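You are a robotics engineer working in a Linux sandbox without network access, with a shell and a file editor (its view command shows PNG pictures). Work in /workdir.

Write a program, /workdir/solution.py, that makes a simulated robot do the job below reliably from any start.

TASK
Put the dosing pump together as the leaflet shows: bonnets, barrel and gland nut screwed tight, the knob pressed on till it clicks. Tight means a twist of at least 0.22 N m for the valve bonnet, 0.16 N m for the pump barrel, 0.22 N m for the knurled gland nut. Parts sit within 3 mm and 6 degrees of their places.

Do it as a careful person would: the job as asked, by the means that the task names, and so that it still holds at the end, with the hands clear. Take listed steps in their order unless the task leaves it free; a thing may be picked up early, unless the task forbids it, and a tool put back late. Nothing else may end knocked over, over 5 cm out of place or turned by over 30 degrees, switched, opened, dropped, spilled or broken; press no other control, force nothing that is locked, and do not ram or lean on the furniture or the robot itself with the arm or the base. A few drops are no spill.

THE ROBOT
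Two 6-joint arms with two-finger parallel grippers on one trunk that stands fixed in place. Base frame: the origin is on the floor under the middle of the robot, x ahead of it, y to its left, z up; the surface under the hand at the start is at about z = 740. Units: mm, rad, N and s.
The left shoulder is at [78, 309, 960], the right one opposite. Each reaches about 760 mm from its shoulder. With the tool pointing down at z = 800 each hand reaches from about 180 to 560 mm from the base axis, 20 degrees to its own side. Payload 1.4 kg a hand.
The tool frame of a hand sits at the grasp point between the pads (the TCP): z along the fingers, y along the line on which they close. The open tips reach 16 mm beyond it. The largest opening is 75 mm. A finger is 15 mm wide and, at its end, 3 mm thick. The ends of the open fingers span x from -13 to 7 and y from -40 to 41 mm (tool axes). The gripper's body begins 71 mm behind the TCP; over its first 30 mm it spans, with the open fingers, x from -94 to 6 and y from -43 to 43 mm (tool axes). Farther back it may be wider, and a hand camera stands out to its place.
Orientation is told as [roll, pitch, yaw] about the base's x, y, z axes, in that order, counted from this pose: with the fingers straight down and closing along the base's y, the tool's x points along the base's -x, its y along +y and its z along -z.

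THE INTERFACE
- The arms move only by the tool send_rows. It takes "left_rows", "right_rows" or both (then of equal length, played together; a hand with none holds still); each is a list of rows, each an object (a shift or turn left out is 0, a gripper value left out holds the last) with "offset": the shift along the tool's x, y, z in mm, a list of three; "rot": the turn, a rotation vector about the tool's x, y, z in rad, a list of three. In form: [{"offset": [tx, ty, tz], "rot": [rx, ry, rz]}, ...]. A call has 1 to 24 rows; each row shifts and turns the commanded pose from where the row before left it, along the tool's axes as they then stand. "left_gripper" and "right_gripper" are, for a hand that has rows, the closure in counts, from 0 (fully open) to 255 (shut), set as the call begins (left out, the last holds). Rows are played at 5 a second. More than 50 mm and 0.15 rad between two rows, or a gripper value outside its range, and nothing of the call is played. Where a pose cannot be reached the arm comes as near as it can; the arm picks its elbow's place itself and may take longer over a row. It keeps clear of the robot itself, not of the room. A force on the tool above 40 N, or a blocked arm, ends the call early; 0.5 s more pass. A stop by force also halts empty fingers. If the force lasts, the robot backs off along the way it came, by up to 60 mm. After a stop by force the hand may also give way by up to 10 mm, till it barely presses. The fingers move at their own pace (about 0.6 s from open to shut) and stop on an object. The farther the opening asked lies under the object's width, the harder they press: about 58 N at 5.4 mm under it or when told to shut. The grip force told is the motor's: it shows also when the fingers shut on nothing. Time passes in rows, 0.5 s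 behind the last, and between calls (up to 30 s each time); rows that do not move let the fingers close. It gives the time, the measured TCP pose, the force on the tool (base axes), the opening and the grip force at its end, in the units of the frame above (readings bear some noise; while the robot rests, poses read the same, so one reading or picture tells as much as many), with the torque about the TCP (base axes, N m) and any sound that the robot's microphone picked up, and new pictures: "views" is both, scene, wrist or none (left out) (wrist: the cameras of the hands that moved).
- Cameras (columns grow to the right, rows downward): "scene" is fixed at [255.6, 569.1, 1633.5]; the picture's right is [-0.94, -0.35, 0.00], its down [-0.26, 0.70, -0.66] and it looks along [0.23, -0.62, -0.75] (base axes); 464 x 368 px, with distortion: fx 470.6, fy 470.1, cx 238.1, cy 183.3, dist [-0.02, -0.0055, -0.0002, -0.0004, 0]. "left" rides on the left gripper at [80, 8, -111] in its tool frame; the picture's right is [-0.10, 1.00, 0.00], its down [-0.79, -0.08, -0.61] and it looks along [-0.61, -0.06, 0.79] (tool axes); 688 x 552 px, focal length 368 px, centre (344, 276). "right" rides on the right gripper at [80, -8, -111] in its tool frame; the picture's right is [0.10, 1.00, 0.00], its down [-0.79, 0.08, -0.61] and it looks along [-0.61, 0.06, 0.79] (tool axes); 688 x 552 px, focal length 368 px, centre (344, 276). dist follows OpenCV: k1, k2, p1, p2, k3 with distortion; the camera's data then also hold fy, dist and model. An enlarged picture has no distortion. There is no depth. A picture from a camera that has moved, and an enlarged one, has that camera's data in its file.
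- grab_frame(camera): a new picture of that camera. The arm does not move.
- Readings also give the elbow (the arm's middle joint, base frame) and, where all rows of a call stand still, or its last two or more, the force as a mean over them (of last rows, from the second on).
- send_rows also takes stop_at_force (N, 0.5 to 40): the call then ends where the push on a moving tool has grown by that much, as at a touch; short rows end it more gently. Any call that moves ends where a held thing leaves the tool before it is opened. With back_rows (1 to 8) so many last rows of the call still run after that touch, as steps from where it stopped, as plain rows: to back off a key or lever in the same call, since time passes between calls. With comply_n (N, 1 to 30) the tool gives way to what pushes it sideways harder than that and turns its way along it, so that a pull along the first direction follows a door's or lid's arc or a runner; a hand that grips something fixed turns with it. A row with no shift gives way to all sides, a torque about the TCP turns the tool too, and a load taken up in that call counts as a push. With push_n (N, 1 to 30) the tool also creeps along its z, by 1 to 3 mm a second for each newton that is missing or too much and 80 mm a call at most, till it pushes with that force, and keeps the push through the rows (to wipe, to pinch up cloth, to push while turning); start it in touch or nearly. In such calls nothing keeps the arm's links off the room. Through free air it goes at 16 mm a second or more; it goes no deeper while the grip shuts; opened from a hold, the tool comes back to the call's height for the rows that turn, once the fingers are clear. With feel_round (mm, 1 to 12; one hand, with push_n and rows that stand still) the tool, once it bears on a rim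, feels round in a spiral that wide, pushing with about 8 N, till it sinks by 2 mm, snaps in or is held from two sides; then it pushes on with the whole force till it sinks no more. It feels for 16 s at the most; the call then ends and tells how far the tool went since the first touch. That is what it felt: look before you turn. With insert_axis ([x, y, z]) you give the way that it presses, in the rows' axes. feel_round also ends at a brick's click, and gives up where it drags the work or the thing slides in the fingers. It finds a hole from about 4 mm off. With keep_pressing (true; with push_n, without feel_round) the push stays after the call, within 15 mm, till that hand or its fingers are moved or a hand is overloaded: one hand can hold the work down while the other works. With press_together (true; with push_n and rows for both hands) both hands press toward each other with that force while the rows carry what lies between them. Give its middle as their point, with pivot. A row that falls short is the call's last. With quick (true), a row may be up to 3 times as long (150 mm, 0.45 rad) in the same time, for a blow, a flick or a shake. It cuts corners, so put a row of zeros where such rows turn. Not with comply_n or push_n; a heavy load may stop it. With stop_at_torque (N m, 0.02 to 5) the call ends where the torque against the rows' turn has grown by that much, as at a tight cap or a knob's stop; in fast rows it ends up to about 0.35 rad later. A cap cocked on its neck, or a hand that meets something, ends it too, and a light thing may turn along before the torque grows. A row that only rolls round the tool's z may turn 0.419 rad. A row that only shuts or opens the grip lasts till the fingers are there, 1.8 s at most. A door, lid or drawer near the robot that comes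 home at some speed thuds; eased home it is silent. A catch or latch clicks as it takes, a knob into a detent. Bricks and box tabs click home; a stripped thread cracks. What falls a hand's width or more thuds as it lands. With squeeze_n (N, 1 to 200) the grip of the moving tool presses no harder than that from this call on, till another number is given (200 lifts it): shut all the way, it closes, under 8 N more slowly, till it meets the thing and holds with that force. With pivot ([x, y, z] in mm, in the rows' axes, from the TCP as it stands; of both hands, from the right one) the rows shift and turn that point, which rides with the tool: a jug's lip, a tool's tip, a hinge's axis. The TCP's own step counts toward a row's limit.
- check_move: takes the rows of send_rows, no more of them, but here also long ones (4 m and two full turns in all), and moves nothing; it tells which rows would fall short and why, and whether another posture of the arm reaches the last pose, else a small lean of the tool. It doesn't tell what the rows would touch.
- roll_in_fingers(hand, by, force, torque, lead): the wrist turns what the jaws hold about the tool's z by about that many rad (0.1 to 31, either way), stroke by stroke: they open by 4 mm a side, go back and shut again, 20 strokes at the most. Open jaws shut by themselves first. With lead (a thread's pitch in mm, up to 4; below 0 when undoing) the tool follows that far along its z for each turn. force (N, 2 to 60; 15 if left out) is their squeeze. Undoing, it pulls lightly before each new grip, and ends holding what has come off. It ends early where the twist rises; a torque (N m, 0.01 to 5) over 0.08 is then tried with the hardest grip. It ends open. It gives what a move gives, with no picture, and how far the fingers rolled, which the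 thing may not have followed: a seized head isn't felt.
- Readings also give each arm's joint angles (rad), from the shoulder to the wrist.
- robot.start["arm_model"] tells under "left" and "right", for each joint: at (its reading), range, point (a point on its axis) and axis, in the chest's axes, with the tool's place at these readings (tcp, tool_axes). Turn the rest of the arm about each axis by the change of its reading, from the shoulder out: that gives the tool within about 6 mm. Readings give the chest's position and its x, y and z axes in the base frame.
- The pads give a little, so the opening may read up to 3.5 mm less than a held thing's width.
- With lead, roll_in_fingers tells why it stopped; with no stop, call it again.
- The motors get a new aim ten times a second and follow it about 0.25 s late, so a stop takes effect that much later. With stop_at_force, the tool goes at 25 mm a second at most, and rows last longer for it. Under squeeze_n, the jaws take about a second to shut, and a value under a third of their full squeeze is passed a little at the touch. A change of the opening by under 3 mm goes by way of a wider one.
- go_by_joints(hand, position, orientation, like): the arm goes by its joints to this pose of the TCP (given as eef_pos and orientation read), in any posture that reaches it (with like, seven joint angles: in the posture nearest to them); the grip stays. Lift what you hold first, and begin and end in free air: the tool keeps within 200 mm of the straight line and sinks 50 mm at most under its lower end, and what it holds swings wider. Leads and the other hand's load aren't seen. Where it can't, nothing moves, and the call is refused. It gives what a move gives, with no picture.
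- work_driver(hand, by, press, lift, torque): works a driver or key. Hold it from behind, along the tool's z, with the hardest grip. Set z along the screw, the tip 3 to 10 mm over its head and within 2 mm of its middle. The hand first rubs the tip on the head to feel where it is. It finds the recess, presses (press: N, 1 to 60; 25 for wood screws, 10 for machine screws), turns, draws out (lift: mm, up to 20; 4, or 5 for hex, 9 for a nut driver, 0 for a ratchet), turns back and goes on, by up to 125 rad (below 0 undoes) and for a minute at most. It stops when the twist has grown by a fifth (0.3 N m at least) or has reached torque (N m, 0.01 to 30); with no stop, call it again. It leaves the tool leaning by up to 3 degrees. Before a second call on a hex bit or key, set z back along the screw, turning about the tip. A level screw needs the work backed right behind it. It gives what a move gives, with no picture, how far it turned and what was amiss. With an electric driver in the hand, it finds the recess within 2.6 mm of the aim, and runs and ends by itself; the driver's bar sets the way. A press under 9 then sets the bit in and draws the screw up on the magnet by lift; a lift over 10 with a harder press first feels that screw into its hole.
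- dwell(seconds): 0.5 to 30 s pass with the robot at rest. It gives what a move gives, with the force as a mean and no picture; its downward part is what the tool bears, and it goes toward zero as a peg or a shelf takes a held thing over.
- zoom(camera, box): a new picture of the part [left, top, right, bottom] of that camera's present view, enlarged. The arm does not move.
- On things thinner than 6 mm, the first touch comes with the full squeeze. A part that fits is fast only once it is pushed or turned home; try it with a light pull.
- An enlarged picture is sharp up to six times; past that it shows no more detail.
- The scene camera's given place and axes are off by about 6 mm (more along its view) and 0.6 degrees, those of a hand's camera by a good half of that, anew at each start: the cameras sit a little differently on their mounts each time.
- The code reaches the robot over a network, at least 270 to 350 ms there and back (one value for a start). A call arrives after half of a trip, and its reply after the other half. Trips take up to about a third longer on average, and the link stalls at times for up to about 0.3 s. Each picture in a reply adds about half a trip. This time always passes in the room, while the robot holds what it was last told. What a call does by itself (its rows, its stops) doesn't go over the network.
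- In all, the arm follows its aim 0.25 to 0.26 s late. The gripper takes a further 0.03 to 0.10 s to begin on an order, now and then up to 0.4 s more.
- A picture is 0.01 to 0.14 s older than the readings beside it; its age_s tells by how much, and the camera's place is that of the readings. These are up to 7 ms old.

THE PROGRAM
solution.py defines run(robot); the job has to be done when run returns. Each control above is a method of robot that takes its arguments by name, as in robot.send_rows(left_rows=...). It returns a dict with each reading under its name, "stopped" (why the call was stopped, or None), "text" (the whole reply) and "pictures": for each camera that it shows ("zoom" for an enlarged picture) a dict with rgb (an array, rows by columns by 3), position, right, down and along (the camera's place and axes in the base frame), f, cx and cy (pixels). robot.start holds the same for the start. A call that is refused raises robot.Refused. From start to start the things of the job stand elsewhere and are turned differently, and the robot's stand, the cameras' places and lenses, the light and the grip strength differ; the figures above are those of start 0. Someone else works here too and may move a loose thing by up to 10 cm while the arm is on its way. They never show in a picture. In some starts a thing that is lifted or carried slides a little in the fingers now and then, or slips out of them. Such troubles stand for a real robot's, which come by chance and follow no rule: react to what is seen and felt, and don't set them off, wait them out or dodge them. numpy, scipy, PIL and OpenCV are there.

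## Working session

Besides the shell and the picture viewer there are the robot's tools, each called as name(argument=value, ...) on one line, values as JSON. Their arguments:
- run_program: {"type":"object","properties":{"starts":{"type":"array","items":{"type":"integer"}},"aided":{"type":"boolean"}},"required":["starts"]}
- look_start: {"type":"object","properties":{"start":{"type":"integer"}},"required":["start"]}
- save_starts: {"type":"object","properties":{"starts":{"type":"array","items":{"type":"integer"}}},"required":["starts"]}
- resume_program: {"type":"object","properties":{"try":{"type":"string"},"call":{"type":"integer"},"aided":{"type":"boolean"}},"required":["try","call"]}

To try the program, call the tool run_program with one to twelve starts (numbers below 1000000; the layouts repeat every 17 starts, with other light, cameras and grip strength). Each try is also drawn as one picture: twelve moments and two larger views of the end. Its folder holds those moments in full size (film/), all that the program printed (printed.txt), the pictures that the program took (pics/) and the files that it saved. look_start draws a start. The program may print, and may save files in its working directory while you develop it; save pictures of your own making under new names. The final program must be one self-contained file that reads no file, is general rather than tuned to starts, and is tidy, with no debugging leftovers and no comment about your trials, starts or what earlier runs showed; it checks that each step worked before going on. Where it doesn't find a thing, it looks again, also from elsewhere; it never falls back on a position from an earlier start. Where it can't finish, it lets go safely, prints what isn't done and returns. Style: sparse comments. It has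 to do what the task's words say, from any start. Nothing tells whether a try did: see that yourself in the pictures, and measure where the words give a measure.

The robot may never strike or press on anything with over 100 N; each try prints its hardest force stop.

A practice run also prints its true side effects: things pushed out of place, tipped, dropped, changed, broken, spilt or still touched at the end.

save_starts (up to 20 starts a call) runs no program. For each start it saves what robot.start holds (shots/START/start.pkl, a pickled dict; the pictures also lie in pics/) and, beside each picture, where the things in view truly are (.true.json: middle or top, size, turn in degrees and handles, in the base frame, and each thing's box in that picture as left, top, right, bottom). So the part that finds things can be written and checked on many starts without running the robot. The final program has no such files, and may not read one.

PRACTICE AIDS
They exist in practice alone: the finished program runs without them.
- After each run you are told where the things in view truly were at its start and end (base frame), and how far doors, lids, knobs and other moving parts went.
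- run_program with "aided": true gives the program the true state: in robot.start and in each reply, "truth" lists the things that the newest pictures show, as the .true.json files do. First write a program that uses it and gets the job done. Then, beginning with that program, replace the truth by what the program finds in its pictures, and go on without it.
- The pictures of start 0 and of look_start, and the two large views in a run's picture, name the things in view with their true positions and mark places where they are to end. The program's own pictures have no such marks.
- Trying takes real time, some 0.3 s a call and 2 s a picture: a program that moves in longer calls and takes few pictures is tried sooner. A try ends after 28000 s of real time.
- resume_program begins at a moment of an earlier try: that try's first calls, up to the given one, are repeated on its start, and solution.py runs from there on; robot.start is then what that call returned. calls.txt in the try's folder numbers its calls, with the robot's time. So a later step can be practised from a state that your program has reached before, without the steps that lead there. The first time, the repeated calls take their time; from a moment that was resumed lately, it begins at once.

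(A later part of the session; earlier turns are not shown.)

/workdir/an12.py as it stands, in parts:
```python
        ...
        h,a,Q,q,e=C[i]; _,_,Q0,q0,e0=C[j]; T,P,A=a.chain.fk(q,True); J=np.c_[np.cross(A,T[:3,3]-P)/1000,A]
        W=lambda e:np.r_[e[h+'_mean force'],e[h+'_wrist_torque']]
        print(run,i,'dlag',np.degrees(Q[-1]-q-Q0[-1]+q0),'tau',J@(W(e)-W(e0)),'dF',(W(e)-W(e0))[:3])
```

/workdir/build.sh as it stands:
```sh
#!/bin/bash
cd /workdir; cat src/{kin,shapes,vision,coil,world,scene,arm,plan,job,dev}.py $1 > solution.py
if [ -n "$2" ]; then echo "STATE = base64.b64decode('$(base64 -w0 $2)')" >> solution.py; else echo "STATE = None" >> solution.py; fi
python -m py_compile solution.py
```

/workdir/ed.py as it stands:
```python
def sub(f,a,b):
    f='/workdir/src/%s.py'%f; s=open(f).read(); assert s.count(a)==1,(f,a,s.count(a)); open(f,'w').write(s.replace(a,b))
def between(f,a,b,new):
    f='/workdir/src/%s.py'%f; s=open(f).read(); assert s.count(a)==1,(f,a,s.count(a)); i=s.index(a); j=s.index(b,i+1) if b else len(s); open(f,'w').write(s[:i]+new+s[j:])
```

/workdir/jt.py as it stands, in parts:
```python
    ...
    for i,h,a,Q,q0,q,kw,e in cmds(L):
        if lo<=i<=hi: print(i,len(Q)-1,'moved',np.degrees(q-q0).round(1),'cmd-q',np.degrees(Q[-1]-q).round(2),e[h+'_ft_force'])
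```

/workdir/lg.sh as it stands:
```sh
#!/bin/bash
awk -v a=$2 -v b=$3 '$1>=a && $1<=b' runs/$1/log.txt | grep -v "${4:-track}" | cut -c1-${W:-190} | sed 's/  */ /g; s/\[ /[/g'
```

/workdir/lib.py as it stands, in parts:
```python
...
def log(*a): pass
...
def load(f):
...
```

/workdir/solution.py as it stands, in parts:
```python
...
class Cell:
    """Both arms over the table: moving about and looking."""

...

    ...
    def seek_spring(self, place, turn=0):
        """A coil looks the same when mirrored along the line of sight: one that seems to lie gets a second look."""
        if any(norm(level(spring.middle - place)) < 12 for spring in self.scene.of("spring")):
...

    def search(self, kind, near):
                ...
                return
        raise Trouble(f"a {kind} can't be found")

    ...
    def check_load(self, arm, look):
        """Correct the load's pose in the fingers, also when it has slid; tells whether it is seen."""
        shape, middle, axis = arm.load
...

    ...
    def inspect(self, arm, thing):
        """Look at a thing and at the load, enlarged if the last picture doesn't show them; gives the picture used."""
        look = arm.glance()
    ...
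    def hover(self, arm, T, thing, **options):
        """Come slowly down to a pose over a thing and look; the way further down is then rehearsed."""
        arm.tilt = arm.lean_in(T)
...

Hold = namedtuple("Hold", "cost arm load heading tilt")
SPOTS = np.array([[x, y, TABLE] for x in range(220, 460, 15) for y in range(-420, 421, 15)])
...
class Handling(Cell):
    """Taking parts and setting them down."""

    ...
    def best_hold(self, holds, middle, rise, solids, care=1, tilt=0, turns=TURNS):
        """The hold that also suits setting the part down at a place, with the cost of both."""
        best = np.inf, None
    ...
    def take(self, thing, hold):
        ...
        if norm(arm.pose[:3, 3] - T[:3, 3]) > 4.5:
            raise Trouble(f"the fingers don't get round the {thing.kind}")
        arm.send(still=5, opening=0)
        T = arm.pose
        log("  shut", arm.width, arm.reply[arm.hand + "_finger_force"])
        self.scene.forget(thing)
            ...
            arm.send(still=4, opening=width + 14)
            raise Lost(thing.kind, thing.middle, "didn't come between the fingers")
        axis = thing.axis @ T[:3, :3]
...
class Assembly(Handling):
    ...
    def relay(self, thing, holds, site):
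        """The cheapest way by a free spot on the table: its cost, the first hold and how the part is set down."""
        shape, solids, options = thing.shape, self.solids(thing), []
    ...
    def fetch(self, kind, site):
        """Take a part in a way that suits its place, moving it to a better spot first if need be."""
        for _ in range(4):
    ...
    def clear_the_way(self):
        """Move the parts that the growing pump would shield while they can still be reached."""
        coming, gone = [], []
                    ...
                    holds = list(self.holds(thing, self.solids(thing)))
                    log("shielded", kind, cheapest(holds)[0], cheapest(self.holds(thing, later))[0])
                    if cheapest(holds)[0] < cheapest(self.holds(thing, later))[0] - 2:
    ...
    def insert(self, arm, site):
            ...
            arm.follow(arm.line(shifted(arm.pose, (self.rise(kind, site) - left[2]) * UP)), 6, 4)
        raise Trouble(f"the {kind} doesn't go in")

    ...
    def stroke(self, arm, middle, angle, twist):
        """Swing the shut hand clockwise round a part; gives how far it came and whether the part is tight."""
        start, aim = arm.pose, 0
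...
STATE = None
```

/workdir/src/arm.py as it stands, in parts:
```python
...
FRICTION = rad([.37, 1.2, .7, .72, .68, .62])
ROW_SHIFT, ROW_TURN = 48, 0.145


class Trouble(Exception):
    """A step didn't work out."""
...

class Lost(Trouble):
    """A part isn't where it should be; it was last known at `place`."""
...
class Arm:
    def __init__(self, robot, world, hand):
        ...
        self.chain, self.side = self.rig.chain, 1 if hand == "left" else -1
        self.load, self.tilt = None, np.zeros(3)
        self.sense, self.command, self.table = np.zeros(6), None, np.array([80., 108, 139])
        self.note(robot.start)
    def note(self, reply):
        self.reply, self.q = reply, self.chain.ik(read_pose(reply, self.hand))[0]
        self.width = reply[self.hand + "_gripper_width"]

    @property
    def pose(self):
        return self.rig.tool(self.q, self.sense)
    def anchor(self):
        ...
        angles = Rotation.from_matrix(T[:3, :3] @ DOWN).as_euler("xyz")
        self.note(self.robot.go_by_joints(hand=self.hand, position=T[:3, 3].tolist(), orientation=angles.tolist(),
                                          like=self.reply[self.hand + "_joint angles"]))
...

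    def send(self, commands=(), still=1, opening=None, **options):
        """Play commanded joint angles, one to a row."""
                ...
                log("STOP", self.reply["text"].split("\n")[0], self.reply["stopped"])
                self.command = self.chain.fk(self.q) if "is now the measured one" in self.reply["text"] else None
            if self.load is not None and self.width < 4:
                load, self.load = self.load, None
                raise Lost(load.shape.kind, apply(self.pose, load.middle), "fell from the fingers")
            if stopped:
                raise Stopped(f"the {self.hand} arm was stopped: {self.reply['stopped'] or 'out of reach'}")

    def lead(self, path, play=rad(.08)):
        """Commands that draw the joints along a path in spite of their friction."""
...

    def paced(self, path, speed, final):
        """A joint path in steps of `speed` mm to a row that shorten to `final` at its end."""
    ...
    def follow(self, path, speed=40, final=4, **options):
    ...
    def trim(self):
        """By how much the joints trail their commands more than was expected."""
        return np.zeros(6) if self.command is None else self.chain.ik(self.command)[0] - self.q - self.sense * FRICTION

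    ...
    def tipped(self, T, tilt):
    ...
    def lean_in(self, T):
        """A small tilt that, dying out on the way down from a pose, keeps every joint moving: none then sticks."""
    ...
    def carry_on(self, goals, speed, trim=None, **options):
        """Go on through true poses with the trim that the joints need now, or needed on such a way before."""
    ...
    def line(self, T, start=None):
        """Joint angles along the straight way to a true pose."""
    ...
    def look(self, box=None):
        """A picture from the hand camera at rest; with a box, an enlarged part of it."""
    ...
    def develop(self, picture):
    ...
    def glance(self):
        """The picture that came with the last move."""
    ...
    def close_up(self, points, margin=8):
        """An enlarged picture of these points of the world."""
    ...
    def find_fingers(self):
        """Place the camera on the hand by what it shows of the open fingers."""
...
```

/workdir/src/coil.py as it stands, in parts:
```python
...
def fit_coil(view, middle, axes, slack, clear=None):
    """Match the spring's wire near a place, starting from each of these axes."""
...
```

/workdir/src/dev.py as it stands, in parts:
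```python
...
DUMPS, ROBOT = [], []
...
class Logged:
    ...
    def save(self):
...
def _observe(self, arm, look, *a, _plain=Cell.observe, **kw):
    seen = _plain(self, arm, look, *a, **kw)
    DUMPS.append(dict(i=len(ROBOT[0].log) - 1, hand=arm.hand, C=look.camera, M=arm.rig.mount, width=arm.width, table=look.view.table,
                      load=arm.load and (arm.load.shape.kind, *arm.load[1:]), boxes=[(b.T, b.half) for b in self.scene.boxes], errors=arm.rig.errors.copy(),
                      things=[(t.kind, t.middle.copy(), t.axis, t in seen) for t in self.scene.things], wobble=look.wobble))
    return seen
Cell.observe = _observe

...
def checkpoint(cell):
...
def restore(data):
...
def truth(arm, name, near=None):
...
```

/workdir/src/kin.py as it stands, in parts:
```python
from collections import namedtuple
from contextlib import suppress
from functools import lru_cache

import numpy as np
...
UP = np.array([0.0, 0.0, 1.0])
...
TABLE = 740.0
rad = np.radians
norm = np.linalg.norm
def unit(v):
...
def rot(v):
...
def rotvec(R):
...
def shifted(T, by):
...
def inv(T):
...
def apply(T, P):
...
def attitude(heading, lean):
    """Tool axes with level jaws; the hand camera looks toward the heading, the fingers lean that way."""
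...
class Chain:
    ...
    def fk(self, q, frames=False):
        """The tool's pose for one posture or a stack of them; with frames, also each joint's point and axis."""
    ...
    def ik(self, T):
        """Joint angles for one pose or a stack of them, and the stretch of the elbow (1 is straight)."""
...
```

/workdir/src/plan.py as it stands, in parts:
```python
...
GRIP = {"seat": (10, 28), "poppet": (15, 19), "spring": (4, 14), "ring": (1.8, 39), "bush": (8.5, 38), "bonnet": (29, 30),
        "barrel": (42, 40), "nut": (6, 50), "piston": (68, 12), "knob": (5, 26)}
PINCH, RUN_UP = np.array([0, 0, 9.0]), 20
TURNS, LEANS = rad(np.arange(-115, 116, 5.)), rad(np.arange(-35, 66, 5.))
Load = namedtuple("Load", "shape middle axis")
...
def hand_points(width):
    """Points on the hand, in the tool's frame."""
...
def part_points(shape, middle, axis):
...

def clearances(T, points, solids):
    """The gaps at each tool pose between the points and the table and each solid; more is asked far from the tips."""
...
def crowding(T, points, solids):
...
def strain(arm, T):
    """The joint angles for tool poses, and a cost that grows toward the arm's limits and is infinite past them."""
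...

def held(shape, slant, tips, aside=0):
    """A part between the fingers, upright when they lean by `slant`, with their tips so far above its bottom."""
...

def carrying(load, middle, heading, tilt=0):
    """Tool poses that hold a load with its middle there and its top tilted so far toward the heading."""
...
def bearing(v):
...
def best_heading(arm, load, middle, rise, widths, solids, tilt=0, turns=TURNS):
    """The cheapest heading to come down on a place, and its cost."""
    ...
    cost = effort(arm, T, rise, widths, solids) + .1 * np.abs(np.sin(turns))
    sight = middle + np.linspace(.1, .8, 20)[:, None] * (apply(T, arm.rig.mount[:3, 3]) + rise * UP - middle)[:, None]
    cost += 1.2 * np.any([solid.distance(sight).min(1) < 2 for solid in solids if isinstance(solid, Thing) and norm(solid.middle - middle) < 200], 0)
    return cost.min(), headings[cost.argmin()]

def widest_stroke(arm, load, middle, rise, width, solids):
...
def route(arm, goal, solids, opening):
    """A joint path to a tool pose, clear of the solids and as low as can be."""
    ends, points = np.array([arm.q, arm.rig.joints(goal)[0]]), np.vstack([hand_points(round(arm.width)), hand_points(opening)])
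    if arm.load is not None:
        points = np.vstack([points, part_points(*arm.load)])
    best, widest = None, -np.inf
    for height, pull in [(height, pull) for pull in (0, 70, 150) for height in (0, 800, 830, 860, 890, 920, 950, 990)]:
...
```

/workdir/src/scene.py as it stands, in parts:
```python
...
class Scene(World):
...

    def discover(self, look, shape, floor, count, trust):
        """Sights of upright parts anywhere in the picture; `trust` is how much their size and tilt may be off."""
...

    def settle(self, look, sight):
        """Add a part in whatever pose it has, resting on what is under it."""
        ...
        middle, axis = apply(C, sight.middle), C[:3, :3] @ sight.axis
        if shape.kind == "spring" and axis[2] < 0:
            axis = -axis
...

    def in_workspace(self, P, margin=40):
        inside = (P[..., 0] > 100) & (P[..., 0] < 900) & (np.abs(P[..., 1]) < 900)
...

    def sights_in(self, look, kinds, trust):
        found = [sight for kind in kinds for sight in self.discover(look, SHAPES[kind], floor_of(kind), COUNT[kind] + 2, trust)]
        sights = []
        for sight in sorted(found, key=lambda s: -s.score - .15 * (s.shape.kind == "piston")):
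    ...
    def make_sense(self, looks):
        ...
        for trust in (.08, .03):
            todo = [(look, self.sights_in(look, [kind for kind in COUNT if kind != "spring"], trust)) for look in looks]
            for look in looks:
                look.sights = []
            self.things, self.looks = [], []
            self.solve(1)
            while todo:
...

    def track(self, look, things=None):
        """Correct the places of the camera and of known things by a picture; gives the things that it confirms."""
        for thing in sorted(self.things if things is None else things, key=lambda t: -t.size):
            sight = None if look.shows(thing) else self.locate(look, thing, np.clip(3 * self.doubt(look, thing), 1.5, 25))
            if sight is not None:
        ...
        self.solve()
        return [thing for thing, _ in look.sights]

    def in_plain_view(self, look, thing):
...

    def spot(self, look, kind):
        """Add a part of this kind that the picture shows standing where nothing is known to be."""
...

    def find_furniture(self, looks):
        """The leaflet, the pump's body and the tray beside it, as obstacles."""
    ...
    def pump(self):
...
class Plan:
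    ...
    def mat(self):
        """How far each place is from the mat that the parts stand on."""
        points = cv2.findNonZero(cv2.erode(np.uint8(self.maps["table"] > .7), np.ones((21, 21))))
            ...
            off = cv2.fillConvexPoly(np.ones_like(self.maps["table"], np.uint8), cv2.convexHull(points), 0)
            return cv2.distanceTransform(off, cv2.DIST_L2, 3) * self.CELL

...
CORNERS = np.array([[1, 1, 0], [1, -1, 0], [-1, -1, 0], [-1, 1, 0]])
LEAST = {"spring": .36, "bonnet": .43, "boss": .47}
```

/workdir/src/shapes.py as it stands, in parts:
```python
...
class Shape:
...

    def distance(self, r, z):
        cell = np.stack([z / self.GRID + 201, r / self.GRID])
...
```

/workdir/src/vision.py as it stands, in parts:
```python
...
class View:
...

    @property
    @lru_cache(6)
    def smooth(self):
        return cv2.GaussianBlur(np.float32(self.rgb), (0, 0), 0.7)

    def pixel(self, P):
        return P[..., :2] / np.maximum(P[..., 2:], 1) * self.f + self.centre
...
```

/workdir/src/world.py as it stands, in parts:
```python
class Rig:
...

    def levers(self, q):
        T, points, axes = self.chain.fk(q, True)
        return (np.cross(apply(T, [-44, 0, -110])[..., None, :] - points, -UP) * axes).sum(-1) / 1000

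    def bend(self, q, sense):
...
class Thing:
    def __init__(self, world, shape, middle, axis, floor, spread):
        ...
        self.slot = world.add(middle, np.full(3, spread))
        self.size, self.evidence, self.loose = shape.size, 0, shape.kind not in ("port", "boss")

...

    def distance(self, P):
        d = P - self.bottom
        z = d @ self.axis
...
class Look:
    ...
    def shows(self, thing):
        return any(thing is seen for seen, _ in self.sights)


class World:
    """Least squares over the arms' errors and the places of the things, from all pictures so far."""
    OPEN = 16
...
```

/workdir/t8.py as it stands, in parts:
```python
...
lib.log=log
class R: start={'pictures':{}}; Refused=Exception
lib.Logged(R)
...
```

```bash
cd /workdir && cat > an13.py <<'E'
import os; os.environ['MODS']='kin'
from lib import *
import re
UNDER={"seat":"port","poppet":"seat","spring":"poppet","bonnet":"spring","ring":"boss","barrel":"ring","piston":"barrel","bush":"barrel","nut":"bush","knob":"nut"}
for run in sys.argv[1:]:
    D=pickle.load(open(f'runs/{run}/dumps.pkl','rb')); out=[]
    hov=[int(l.split()[0]) for l in open(f'runs/{run}/log.txt') if ' hover ' in l]
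    for i in hov:
        ds=[d for d in D if d['i'] in (i,i-1) and d['load']]
        if not ds: continue
        d=ds[-1]; k,m,ax=d['load']; p=apply(d['C']@inv(d['M']),m)
        u=[t for t in d['things'] if t[0]==UNDER[k] and norm(t[1][:2]-p[:2])<20]
        if u: out.append(k[:3]+':'+''.join('+' if any(t[3] for t in dd['things'] if t[0]==UNDER[k] and norm(t[1][:2]-p[:2])<20) else '-' for dd in ds))
    print(run,*out)
E
python an13.py 020_start{0,2,4,7,11,12}; W=250 ./lg.sh 020_start11 365 400 "track\|turn\|shut"
```

```text
020_start0 sea:+ sea:+
020_start2 sea:+ sea:+ pop:+ pop:+ spr:++ spr:+ bon:-
020_start4 sea:+ sea:+ pop:+ pop:+ spr:++ spr:++ bon:- bon:- rin:+ bar:- pis:+ bus:+ bus:+ nut:- kno:+ kno:+ kno:+ kno:--
020_start7 sea:+ sea:+ pop:+ pop:+ pop:+ spr:+ spr:++ bon:- bon:- rin:+ bar:- bar:- bar:-- bar:-- pis:+ bus:+ nut:+ kno:+ kno:+ kno:+ kno:+ kno:+
020_start11 sea:+ sea:+ pop:+ pop:+ spr:++ spr:+ bon:- bon:- rin:+ bar:- pis:+ bus:+ nut:+ kno:+
020_start12 sea:+ sea:+ pop:+ pop:+ spr:++ spr:+ spr:++ bon:- bon:- rin:+ bar:- pis:- pis:+ pis:+ bus:+ bus:+ nut:+ nut:+ nut:+ nut:+ nut:+ nut:+ nut:+ nut:+ nut:+ nut:+ nut:+ nut:+ nut:+ kno:+
365 screwed 736.49 True True [437.43 204.74 849.77] [([435.0, 200.0, 863.0], 159.0, 0)]
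365 CHECKPOINT
365 fetch knob 0.75 inf 15
365 take knob [523.95 153.94 750.05] 0.75 left [15. -77.46 0. ]
370 down [-0.01 0.82 0.37]
374 load knob 0.72 [-2.03 -0.02 2.34] [0.45 0.72 -0.12]
374 hover [0.95 -1.76 -1.19] [-14.19 14.72]
375 gate [-3.23 1.43 -0.75] [0.17 0.13 -0.26 -0.49 0.17 -0.04]
377 gate [1.14 -0.08 0.91] [0.09 -0.04 0.23 -0. 0.16 0.17]
378 reading [1.28 -0.21 -0.09]
378 seen [1.28 -0.21 -0.09] [0.1, -0.3, 0.7] [([436.0, 200.0, 912.0], -86.0, 0)]
378 CHECKPOINT
379 press 6 [434.46 205.17 916.98] [-1.4, 0.6, 6.4] [([435.0, 200.0, 907.0], -86.0, 0)] ['t: 1464.2', 'heard: snap']
380 press 14 [434.13 204.88 916.36] [-0.4, 0.2, 14.3] [([435.0, 200.0, 907.0], -86.0, 1)] ['t: 1467.6']
381 press 22 [435.44 203.9 915.08] [-3.6, 0.2, 22.3] [([437.0, 199.0, 907.0], -86.0, 1)] ['t: 1471.0']
382 press 28 [435.3 203. 911.7] [-6.7, 0.8, 27.7] [([437.0, 198.0, 907.0], -87.0, 1)] ['t: 1474.4']
385 left knob True [0.53 -0.6 -3.36] [437.83 203.87 897.64] [([437.0, 199.0, 907.0], -87.0, 1)]
385 CHECKPOINT
386 CPU 213.65 1740.90 611
```

```bash
cd /workdir && grep -h "MOVED\|TROUBLE\|SLID" runs/020_*/log.txt | cut -c1-150 | sed 's/  */ /g' | head -50; grep -h " left " runs/020_*/log.txt | grep "True" | grep -v "take\|screw\|STOP" | sed 's/  */ /g; s/\[ /[/g' | awk '{print $3,$5,$6,$7}' | sort | tr '\n' ';' | cut -c1-2200
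```

```text
53 TROUBLE the poppet isn't where it was
64 TROUBLE the poppet isn't where it was
74 TROUBLE the poppet isn't where it was
88 TROUBLE the poppet isn't where it was
102 TROUBLE the poppet isn't where it was
57 TROUBLE the fingers don't get round the poppet
419 TROUBLE the nut doesn't go in
441 TROUBLE the nut doesn't go in
467 TROUBLE the nut doesn't go in
493 TROUBLE the nut doesn't go in
158 TROUBLE the fingers don't get round the bonnet
178 MOVED bonnet [294.38 44.44 774.55] [614.79 76.57 774.52]
178 TROUBLE the bonnet isn't where it was
187 TROUBLE the fingers don't get round the bonnet
191 MOVED bonnet [615.16 76.77 774.58] [ 840.14 -490.83 774.55]
191 TROUBLE the bonnet isn't where it was
193 TROUBLE the bonnet can't be reached
25 TROUBLE the fingers don't get round the seat
323 SLID
372 MOVED nut [312.32 122.79 752.9 ] [332.59 59.53 752.55]
372 TROUBLE the nut isn't where it was
446 TROUBLE the left arm was stopped: stopped in row 1 (left hand): the force on the tool passed its limit at 40 N (the readings are from after the st
455 SLID
463 TROUBLE the left arm was stopped: stopped in row 1 (left hand): the force on the tool passed its limit at 40 N (the readings are from after the st
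472 SLID
480 TROUBLE the left arm was stopped: stopped in row 1 (left hand): the force on the tool passed its limit at 40 N (the readings are from after the st
493 SLID
57 MOVED seat [353.79 386.28 748.61] [327.11 303.24 748.48]
57 TROUBLE the seat isn't where it was
244 TROUBLE the fingers don't get round the barrel
249 TROUBLE the fingers don't get round the barrel
294 TROUBLE the barrel doesn't go in
467 TROUBLE the right arm was stopped: stopped in row 12 (right hand): the arm was blocked (hand on something outside); the commanded pose is now the 
470 SLID
480 TROUBLE the right arm was stopped: stopped in row 8 (right hand): the force on the tool passed its limit at 42 N (the readings are from after the 
491 TROUBLE the right arm was stopped: stopped in row 12 (right hand): the force on the tool passed its limit at 42 N (the readings are from after the
503 TROUBLE the right arm was stopped: stopped in row 12 (right hand): the force on the tool passed its limit at 41 N (the readings are from after the
513 TROUBLE the right arm was stopped: stopped in row 12 (right hand): the force on the tool passed its limit at 42 N (the readings are from after the
barrel [-0.06 -0.15 -0.27];barrel [-0.26 -0.48 -0.01];barrel [-0.29 -0.01 -0.36];barrel [0.33 -0.83 1.49];bonnet [0.05 -0.16 0.21];bonnet [0.14 -0.26 -0.02];bonnet [0.17 -0.41 -0.21];bonnet [0.31 -0.04 0.41];bonnet [0.63 -0.03 0.19];bonnet [0.69 -0.21 0.81];bonnet [0.74 0.03 0.61];bonnet [0.92 -0.05 0.18];bonnet [0.93 0.42 -0.34];bonnet [1.14 -0.34 0.55];bush [-0.08 -0.42 0.41];bush [-0.91 -1.19 -5.22];knob [-0.49 0.86 -4.29];knob [0.53 -0.6 -3.36];nut [-0. 0.56 1.28];nut [-0.13 0.07 1.03];nut [0.34 -0.63 1.79];nut [0.52 1.18 0.4;nut [0.91 0.21 1.63];poppet [-0.09 -0.63 -0.49];poppet [-0.12 -0.4 -0.68];poppet [-0.35 0.1 -0.63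];poppet [0.04 -0.68 0.11];poppet [0.08 -0.1 -0.31];poppet [0.31 0.15 0.25];poppet [0.41 -0.03 0.21];poppet [0.41 0.04 -0.22];poppet [0.5 0.23 -0.51];poppet [0.66 -0.64 -0.29];poppet [0.94 1.48 0.23];ring [0.24 -0.23 0.43];ring [0.48 0.46 0.06];ring [0.58 0.92 0.96];ring [0.63 0.13 -0.05];seat [-0.07 0.13 0.23];seat [-0.22 0.44 0.17];seat [-0.38 0.02 0.08];seat [0.07 -0.33 -0.14];seat [0.08 -0.46 -0.61];seat [0.09 -0.36 -0.34];seat [0.17 0.44 0.16];seat [0.23 -0.13 -0.32];seat [0.46 0.05 -0.03];seat [0.46 0.59 0.37];seat [0.49 -0.35 -0.09];seat [0.92 0.05 0.07];spring [-0.24 -0.51 0.54];spring [-0.36 0.68 -0.14];spring [-0.58 -0.74 0.03];spring [-0.6 -0.19 -0.19];spring [-0.79 0.22 -0.53];spring [0.07 0.08 0.21];spring [0.1 0.31 0.18];spring [0.22 0.12 0.59];spring [0.39 0.3 0.62];spring [0.58 -0.49 0.42];
```

```bash
cd /workdir && mkdir -p bak && cp -r src bak/src_ctx5 && cat > e1.py <<'E'
from ed import *
# world
sub('world','''    def levers(self, q):
        T, points, axes = self.chain.fk(q, True)
        return (np.cross(apply(T, [-44, 0, -110])[..., None, :] - points, -UP) * axes).sum(-1) / 1000
''','''    def levers(self, q, place=(-44, 0, -110)):
        """The joints' torques (N m) for each newton that hangs on a place of the hand, by default its own middle."""
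        T, points, axes = self.chain.fk(q, True)
        return (np.cross(apply(T, place)[..., None, :] - points, -UP) * axes).sum(-1) / 1000
''')
sub('world','''shape.kind not in ("port", "boss")''','''shape.kind not in ("port", "boss", "rod")''')
# shapes
sub('shapes','''    def distance(self, r, z):''','''    def rest(self, tilt):
        """The height of the middle over a level face that the part touches with this tilt."""
        return (self.hull[:, 0] * abs(np.sin(tilt)) - (self.hull[:, 1] - self.height / 2) * np.cos(tilt)).max()

    def fallen(self):
        """The axes with which the part can lie other than upright."""
        sides = np.roll(self.hull, -1, 0) - self.hull
        tilts = np.arctan2(sides[:, 1], sides[:, 0])[norm(sides, axis=1) > 6]
        headings = np.linspace(0, 2 * np.pi, int(max(18, .8 * self.size)), endpoint=False)
        axes = [rot(heading * UP) @ [np.sin(tilt), 0, np.cos(tilt)] for tilt in tilts if .5 < tilt < 2.6 for heading in headings]
        return axes + [-UP] * (self.kind in ("seat", "bush", "knob", "nut", "barrel"))

    def distance(self, r, z):''')
# arm
sub('arm','''ROW_SHIFT, ROW_TURN = 48, 0.145
''','''STIFFNESS = np.array([75, 75, 75, 10, 10, 10])
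WEIGHT = {"bonnet": 1.75, "barrel": 1.75, "nut": 1.75, "piston": 1.4}
ROW_SHIFT, ROW_TURN = 48, 0.145
''')
sub('arm','''        self.load, self.tilt = None, np.zeros(3)
''','''        self.load, self.tilt, self.clicked = None, np.zeros(3), False
''')
sub('arm','''        self.width = reply[self.hand + "_gripper_width"]
''','''        self.width = reply[self.hand + "_gripper_width"]
        self.clicked |= any(line.startswith("heard") and ("snap" in line or "click" in line) for line in reply.get("text", "").split("\\n"))
''')
between('arm','''        self.note(self.robot.go_by_joints(''','''    def send(''','''        self.command = self.chain.fk(self.q)
        with suppress(self.robot.Refused):
            self.note(self.robot.go_by_joints(hand=self.hand, position=T[:3, 3].tolist(), orientation=angles.tolist(),
                                              like=self.reply[self.hand + "_joint angles"]))
            self.command = T

''')
sub('arm','''            if self.load is not None and self.width < 4:''','''            if self.load is not None and (self.width < 4 or "left the tool" in str(stopped)):''')
between('arm','''    def lead(self''','''    def paced(''','''    def lag(self, q):
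        """How far the joints trail their commands, from friction and under the load's weight."""
        if self.load is None:
            return self.sense * FRICTION
        return self.sense * FRICTION - WEIGHT.get(self.load.shape.kind, 0) * self.rig.levers(q, self.load.middle) / STIFFNESS

    def lead(self, path, play=rad(.08)):
        """Commands that draw the joints along a path in spite of their lag."""
        commands, before = [], self.q
        for q in path:
            self.sense = np.clip(self.sense + (q - before) / play, -1, 1)
            commands.append(q + self.lag(q))
            before = q
        return np.array(commands)

    def push(self, force):
        """Press the load straight down, by commanding the soft joints beyond where they stand."""
        goal = self.q + self.sense * FRICTION + force * self.rig.levers(self.q, self.load.middle) / STIFFNESS
        self.send(np.linspace(self.chain.ik(self.command)[0], goal, 5)[1:], still=3)

''')
sub('arm','''self.chain.ik(self.command)[0] - self.q - self.sense * FRICTION''','''self.chain.ik(self.command)[0] - self.q - self.lag(self.q)''')
# scene
between('scene','''    def discover(self''','''    def settle(''','''    def discover(self, look, view, shape, floor, axes, count, trust):
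        """Sights of parts that rest on a floor with one of these axes; `trust` is how much size and tilt may be off."""
        C, guesses = look.camera, []
        up, view = C[2, :3], view.reduced(C[2, 3] - floor - shape.height / 2, 1.2)

        def region(P):
            P = apply(C, P)
            under = P * [1, 1, 0] + (floor - 25) * UP
            return self.in_workspace(P) & (floor == TABLE or not self.boxes or np.min([box.distance(under) for box in self.boxes], 0) < 8)

        for axis in axes:
            drop, axis = C[2, 3] - floor - shape.rest(np.arccos(axis[2])), axis @ C[:3, :3]
            guesses += [(value, middle, axis, drop) for value, middle in candidates(view, shape, up, drop, axis, count, region)]
        for _, middle, axis, drop in sorted(guesses, key=lambda guess: -guess[0])[:count + len(axes) // 3]:
            sight = view.refine(shape, middle, axis, 3, tilt=trust / 2 if len(axes) == 1 else .15, depth=trust / 2)
            off = np.hypot(-sight.middle @ up / drop - 1, norm(sight.axis - axis) / 2 * (len(axes) == 1)) / trust
            yield sight._replace(score=quality(view, sight) - .04 * off ** 2)

''')
between('scene','''        if shape.kind == "spring" and axis[2] < 0:''','''    def in_workspace(''','''        if shape.kind in ("spring", "ring") and axis[2] < 0:
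            axis = -axis
        axis = UP if axis[2] > .97 else axis
        places = middle + np.arange(-25, 25, .5)[:, None] * unit(middle - C[:3, 3])
        points = places[:, None] + part_points(shape, np.zeros(3), axis)
        gaps = np.min([points[..., 2] - TABLE] + [solid.distance(points) for solid in self.boxes + self.things], 0).min(1)
        middle = places[(np.abs(gaps) + .15 * norm(places - middle, axis=1)).argmin()]
        floors = [z for z in (TABLE, TABLE + 3, TABLE + 8, TABLE + 18, DECK) if abs(z + shape.height / 2 - middle[2]) < 1.5]
        thing = self.thing(shape, middle, axis, floors[0] if axis is UP and floors else None, 1.5)
        self.things.append(thing)
        self.see(look, thing, sight)
        self.solve()
        return thing

''')
sub('scene','''        found = [sight for kind in kinds for sight in self.discover(look, SHAPES[kind], floor_of(kind), COUNT[kind] + 2, trust)]
''','''        found = [sight for kind in COUNT if kind != "spring"
                 for sight in self.discover(look, look.view, SHAPES[kind], floor_of(kind), [UP], COUNT[kind] + 2, trust)]
''')
sub('scene','def sights_in(self, look, kinds, trust):','def sights_in(self, look, trust):')
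sub('scene','''self.sights_in(look, [kind for kind in COUNT if kind != "spring"], trust))''','''self.sights_in(look, trust))''')
sub('scene','''            self.things, self.looks = [], []
''','''            self.things, self.looks, self.boxes = [], [], []
''')
between('scene','''    def spot(self''','''    def find_furniture(''','''    def strays(self, look, shape, anyhow):
        """Sights of a part where nothing is known to be, the best first: upright on the table, or lying anyhow."""
        view = View(look.view.rgb, look.view.f, look.view.centre, look.view.free, look.view.table)
        for thing, sight in look.sights:
            view.hide(thing.shape, sight.middle, sight.axis)
        poses = [(TABLE, [UP])]
        if anyhow:
            poses = [(floor, axes) for floor in (TABLE, TABLE + 20, DECK, DECK + 22) for axes in ([UP], shape.fallen())]
        found = [sight for floor, axes in poses for sight in self.discover(look, view, shape, floor, axes, 3, .04)]
        known = [(apply(inv(look.camera), t.middle), t.shape.radius) for t in self.things if t.loose or t.shape is shape]
        sights = []
        for sight in sorted(found, key=lambda s: -s.score):
            if sight.score > .72 and all(norm(np.cross(unit(sight.middle), middle)) > .8 * radius for middle, radius in known):
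                sights.append(sight)
        return sights

''')
sub('scene','''        """How far each place is from the mat that the parts stand on."""''','''        """How far each place is outside the mat that the parts stand on."""''')
sub('scene','''            return cv2.distanceTransform(off, cv2.DIST_L2, 3) * self.CELL''','''            return (cv2.distanceTransform(off, cv2.DIST_L2, 3) - cv2.distanceTransform(1 - off, cv2.DIST_L2, 3)) * self.CELL''')
sub('scene','''LEAST = {"spring": .36, "bonnet": .43, "boss": .47}''','''LEAST = {"spring": .36, "bonnet": .43, "boss": .47, "rod": .45}''')
sub('scene','''        """Correct the places of the camera and of known things by a picture; gives the things that it confirms."""
        for thing in sorted(self.things if things is None else things, key=lambda t: -t.size):
''','''        """Correct the places of the camera and of the known things by a picture."""
        for thing in sorted(self.things, key=lambda t: -t.size):
''')
sub('scene','def track(self, look, things=None):','def track(self, look):')
sub('scene','''        return [thing for thing, _ in look.sights]
''','')
# plan
between('plan','''def held(''','''def carrying(''','''def held(shape, lean, tips, tilt=0):
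    """A part between the fingers when they lean so far and it is tilted so far; their tips end `tips` above its bottom."""
    def reach(slant):
        slant = min(abs(slant), 1.2)
        return 6 * np.cos(slant) + 5.8 * np.sin(slant)

    axis, vertical = attitude(0, lean + tilt)[2], attitude(0, lean)[2]
    middle = (shape.height / 2 - tips - reach(lean + tilt)) * axis
    return Load(shape, PINCH + middle - max(0, middle @ vertical + reach(lean) + 1.8 - shape.rest(tilt)) * vertical, axis)


''')
E
python e1.py && echo ok
```

```text
ok
```

```bash
cd /workdir && cat > e2.py <<'E'
from ed import *
sub('scene','''            self.things, self.looks, self.boxes = [], [], []
''','''            self.things, self.looks = [], []
''')
sub('scene','''            under = P * [1, 1, 0] + (floor - 25) * UP
            return self.in_workspace(P) & (floor == TABLE or not self.boxes or np.min([box.distance(under) for box in self.boxes], 0) < 8)
''','''            borne = np.any([box.distance(P * [1, 1, 0] + (floor - 25) * UP) < 8 for box in self.boxes], 0)
            return self.in_workspace(P) & (floor == floor_of(shape.kind) or borne)
''')
E
python e2.py; cat > src/job.py <<'E'


# Survey poses: distance and bearing from the shoulder, height, lean, turn of the heading.
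SURVEY = [(320, 45, 960, 0, -10), (455, 40, 1000, 24, 0), (455, 8, 1000, 24, 0), (455, -24, 1000, 24, 0),
          (320, -42, 960, 0, 10), (300, -5, 960, 0, 0)]
FLAT = np.array([[np.cos(a), np.sin(a), 0] for a in np.arange(12) * np.pi / 12])


def cheapest(options):
    return min(options, key=lambda option: option[0], default=(np.inf,))


class Cell:
    """Both arms over the table: moving about and looking."""

    def __init__(self, robot):
        self.scene = Scene()
        self.arms = [Arm(robot, self.scene, hand) for hand in ("right", "left")]
        self.parked, self.sweeps = set(), 0

    @property
    def carrier(self):
        return next((arm for arm in self.arms if arm.load is not None), None)

    def solids(self, *but):
        return [solid for solid in self.scene.things + self.scene.boxes if solid not in but]

    def go(self, arm, T, **options):
        for other in self.arms:
            if other is not arm:
                self.park(other)
        self.parked.discard(arm)
        arm.follow(route(arm, T, self.solids(), options.get("opening", round(arm.width))), **options)

    def park(self, arm):
        if arm not in self.parked:
            arm.follow(route(arm, pose(attitude(arm.side * 1.1, .1), [200, 570 * arm.side, 990]), self.solids(), 40))
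            self.parked.add(arm)

    def look_from(self, arm, T):
        self.go(arm, T, still=4, views="wrist", **{"opening": 75} if arm.load is None else {})
        picture = arm.reply["pictures"][arm.hand]
        if arm.rig.finger_mount is arm.rig.told_mount and arm.load is None:
            arm.find_fingers()
        return arm.develop(picture)

    def sweep(self):
        """Arms and poses that show the whole table, from other places each time."""
        swing, self.sweeps = (0, 13, -9)[self.sweeps % 3], self.sweeps + 1
        for arm in self.arms:
            for distance, angle, height, lean, turn in SURVEY:
                a = rad(angle + swing) * arm.side
                place = np.r_[arm.chain.base + distance * np.array([np.cos(a), np.sin(a)]), height]
                yield arm, pose(attitude(a + rad(turn) * arm.side, rad(lean)), place)

    def viewpoints(self, place, pitch, turns):
        """Arms and poses that show a place from about that far off the vertical, from each of these sides."""
        for turn in turns:
            options = []
            for arm in [self.carrier] if self.carrier else self.arms:
                heading = bearing(place[:2] - arm.chain.base) + turn
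                for more, distance in product(rad([0, 10, 20, 30, 40]), (230, 280, 330)):
                    R = attitude(heading, pitch + more - rad(16 if arm.load is None else 8))
                    T = pose(R, place - distance * attitude(heading, pitch + more)[:, 2] - R @ arm.rig.mount[:3, 3])
                    cost = strain(arm, T)[1] + 3 * crowding(T, outline(arm, 75), self.solids()) + 3 * more + distance / 300
                    cost += .8 * (arm in self.parked) + 3 * screened(T @ arm.rig.mount, place, self.solids())
                    options.append((cost, arm, T))
            if np.isfinite(cheapest(options)[0]):
                yield cheapest(options)[1:]

    def survey(self):
        looks = []
        while self.scene.pump is None:
            if self.sweeps == 3:
                raise Trouble("the pump's body can't be found")
            looks = [self.look_from(arm, T) for arm, T in self.sweep()]
            self.scene.make_sense(looks)
        for place in self.scene.glints(looks):
            if len(self.scene.of("spring")) < 2:
                self.seek_spring(place)

    def coil_at(self, place, axes, turn):
        """The spring near a place, if there is one, and the line of sight to it."""
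        for arm, T in islice(self.viewpoints(place, rad(12), (turn, turn / 2, -turn)), 1):
            self.observe(arm, self.look_from(arm, T))
            look = arm.close_up(place[None], 30)
            C, hint = look.camera, Thing(World(), SHAPES["spring"], place, UP, None, 1)
            middle, clear = apply(inv(C), place), self.scene.unhidden(look, hint, -8)
            sight = fit_coil(look.view, middle, axes @ C[:3, :3], 14, lambda P: clear(P - middle))
            sight = fit_coil(look.view, sight.middle, sight.axis, 2, lambda P: clear(P - middle))
            log("spring?", place, sight.score, apply(C, sight.middle), C[:3, :3] @ sight.axis)
            if sight.score > LEAST["spring"] and all(norm(apply(C, sight.middle) - t.middle) > 10 for t in self.scene.things):
                return self.scene.settle(look, sight), C[:3, :3] @ unit(sight.middle)
        return None, None

    def seek_spring(self, place, turn=0):
        """A coil looks the same when mirrored along the line of sight: one that seems to lie gets a second look."""
        if any(norm(level(spring.middle - place)) < 12 for spring in self.scene.of("spring")):
            return None
        spring, ray = self.coil_at(place, np.vstack([UP, FLAT]), turn)
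        if spring is not None and spring.axis is not UP:
            self.scene.forget(spring)
            axes = np.array([spring.axis, spring.axis - 2 * ray * (ray @ spring.axis)])
            second = self.coil_at(spring.middle.copy(), axes, turn + np.copysign(1, spring.middle[1]))[0]
            if second is not None:
                return second
            self.scene.things.append(spring)
        return spring

    def spot(self, arm, look, kind, anyhow, near=None):
        """Add a part that the picture shows where nothing is known to be, if an enlarged picture bears it out."""
        shape, C = SHAPES[kind], look.camera
        sights = self.scene.strays(look, shape, anyhow)
        for sight in [s for s in sights if near is None or norm(apply(C, s.middle) - near) < 130][:3]:
            close = arm.close_up(apply(C, part_points(shape, sight.middle, sight.axis)), 10)
            for density, slack in ((2, 2), (3, .5)):
                sight = close.view.reduced(sight.middle[2], density).refine(shape, sight.middle, sight.axis, slack, .1)
            log("stray?", kind, sight.score, quality(close.view.reduced(sight.middle[2], 1.2), sight), apply(C, sight.middle), C[:3, :3] @ sight.axis)
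            if sight.score > LEAST.get(kind, .5) + .03:
                return self.scene.settle(close, sight)

    def search(self, kind, near=None):
        """Look for a loose part, first round a place and then all over the table; tells whether it is found."""
        log("SEARCH", kind, near)
        round_it = () if near is None else self.viewpoints(np.r_[near[:2], TABLE + 10], rad(10), (0, .8, -.8))
        for k, (arm, T) in enumerate(chain(round_it, self.sweep())):
            look = self.look_from(arm, T)
            self.observe(arm, look)
            if kind == "spring":
                found = any(self.seek_spring(place, .4 * (k % 3 - 1)) for place in self.scene.glints([look])[:3])
            else:
                found = self.spot(arm, look, kind, False) or self.spot(arm, look, kind, True)
            if found:
                return True
        return False

    def observe(self, arm, look, strained=False):
        """Update the scene and the pose of the load from a picture, and follow parts that someone has moved."""
        if strained:
            look.spread = Rig.STRAINED
        look.shows_load = arm.load is not None and self.check_load(arm, look)
        self.scene.track(look)
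        for thing in [] if strained else list(self.scene.things):
            if thing.loose and thing.kind != "spring" and not look.shows(thing) and self.scene.in_plain_view(look, thing):
                if self.spot(arm, look, thing.kind, False, thing.middle):
                    log("MOVED", thing.kind, thing.middle, self.scene.things[-1].middle)
                    self.scene.forget(thing)

    def check_load(self, arm, look):
        """Correct the load's pose in the fingers, also when it has slid; tells whether it is seen."""
        shape, middle, axis = arm.load
        M, view = arm.rig.mount, look.view

        def fit(middle, axis, slack):
            middle, axis = apply(inv(M), middle), axis @ M[:3, :3]
            if shape.kind == "spring":
                return fit_coil(view, middle, axis, 1.5 * slack)
            sight = view.reduced(140, 2).refine(shape, middle, axis, slack, depth=.02)
            return view.reduced(140, 5).refine(shape, sight.middle, sight.axis, .4, depth=.02)

        sight, least = fit(middle, axis, 2.5), LEAST.get(shape.kind, .5)
        if sight.score < least + .1 and shape.kind != "spring":
            slides = np.stack(np.meshgrid(np.arange(-10, 10.1), 0, np.arange(-6, 14.1)), -1).reshape(-1, 3)
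            guesses = []
            for angle in rad(np.arange(-45, 46, 5)):
                R = rot([0, angle, 0])
                places = PINCH + R @ (middle - PINCH) + slides
                values = merit(shape, view.reduced(140, 1.3).scores(shape, apply(inv(M), places), R @ axis @ M[:3, :3], 120))
                guesses.append((.06 * abs(angle) - values.max(), places[values.argmax()], R @ axis))
            slid = fit(*cheapest(guesses)[1:], 1.5)
            sight = slid if slid.score > max(sight.score, least) + .05 else sight
        R, ray = block_diag(M[:3, :3], M[:3, :3]), np.r_[sight.middle, 0, 0, 0]
        miss = np.r_[apply(M, sight.middle) - middle, M[:3, :3] @ sight.axis - axis]
        doubt = R @ (sight.covariance + .02 ** 2 * np.outer(ray, ray)) @ R.T
        log("   load", shape.kind, sight.score, miss[:3], np.degrees(miss[3:]))
        if sight.score > least:
            prior, down = np.diag(np.r_[.8, .3, .8, .03, .01, .03] ** 2), np.r_[arm.pose[2, :3], 0, 0, 0]
            if miss @ np.linalg.solve(prior + doubt, miss) > 20:
                prior = np.diag(np.r_[2, .3, 2, .15, .01, .15] ** 2) + 4 ** 2 * np.outer(down, down)
                log("   SLID")
            change = prior @ np.linalg.solve(prior + doubt, miss)
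            arm.load = Load(shape, middle + change[:3], unit(axis + change[3:]))
        view.hide(shape, apply(inv(M), arm.load.middle), arm.load.axis @ M[:3, :3])
        return sight.score > least

    def inspect(self, arm, thing=None):
        """Look at a thing and at the load, enlarged if the last picture doesn't show them; gives the picture used."""
        look, points = arm.glance(), []
        self.observe(arm, look)
        if thing in self.scene.things and not look.shows(thing):
            points.append(part_points(thing.shape, thing.middle, thing.axis))
        if arm.load is not None and not look.shows_load:
            points.append(apply(arm.pose, part_points(*arm.load)))
        if points:
            look = arm.close_up(np.vstack(points), 12)
            self.observe(arm, look)
        return look

    def hover(self, arm, T, thing=None, **options):
        """Come slowly down to a pose over a thing and look; the way further down is then rehearsed."""
        arm.tilt = arm.lean_in(T)
        self.go(arm, arm.tipped(shifted(T, RUN_UP * UP), 2 * arm.tilt), still=0, **options)
        arm.follow(arm.line(arm.tipped(T, arm.tilt)), 2, 1, still=3, views="wrist")
        return self.inspect(arm, thing)

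    def back_off(self):
        """Rise clear of wherever a step went wrong."""
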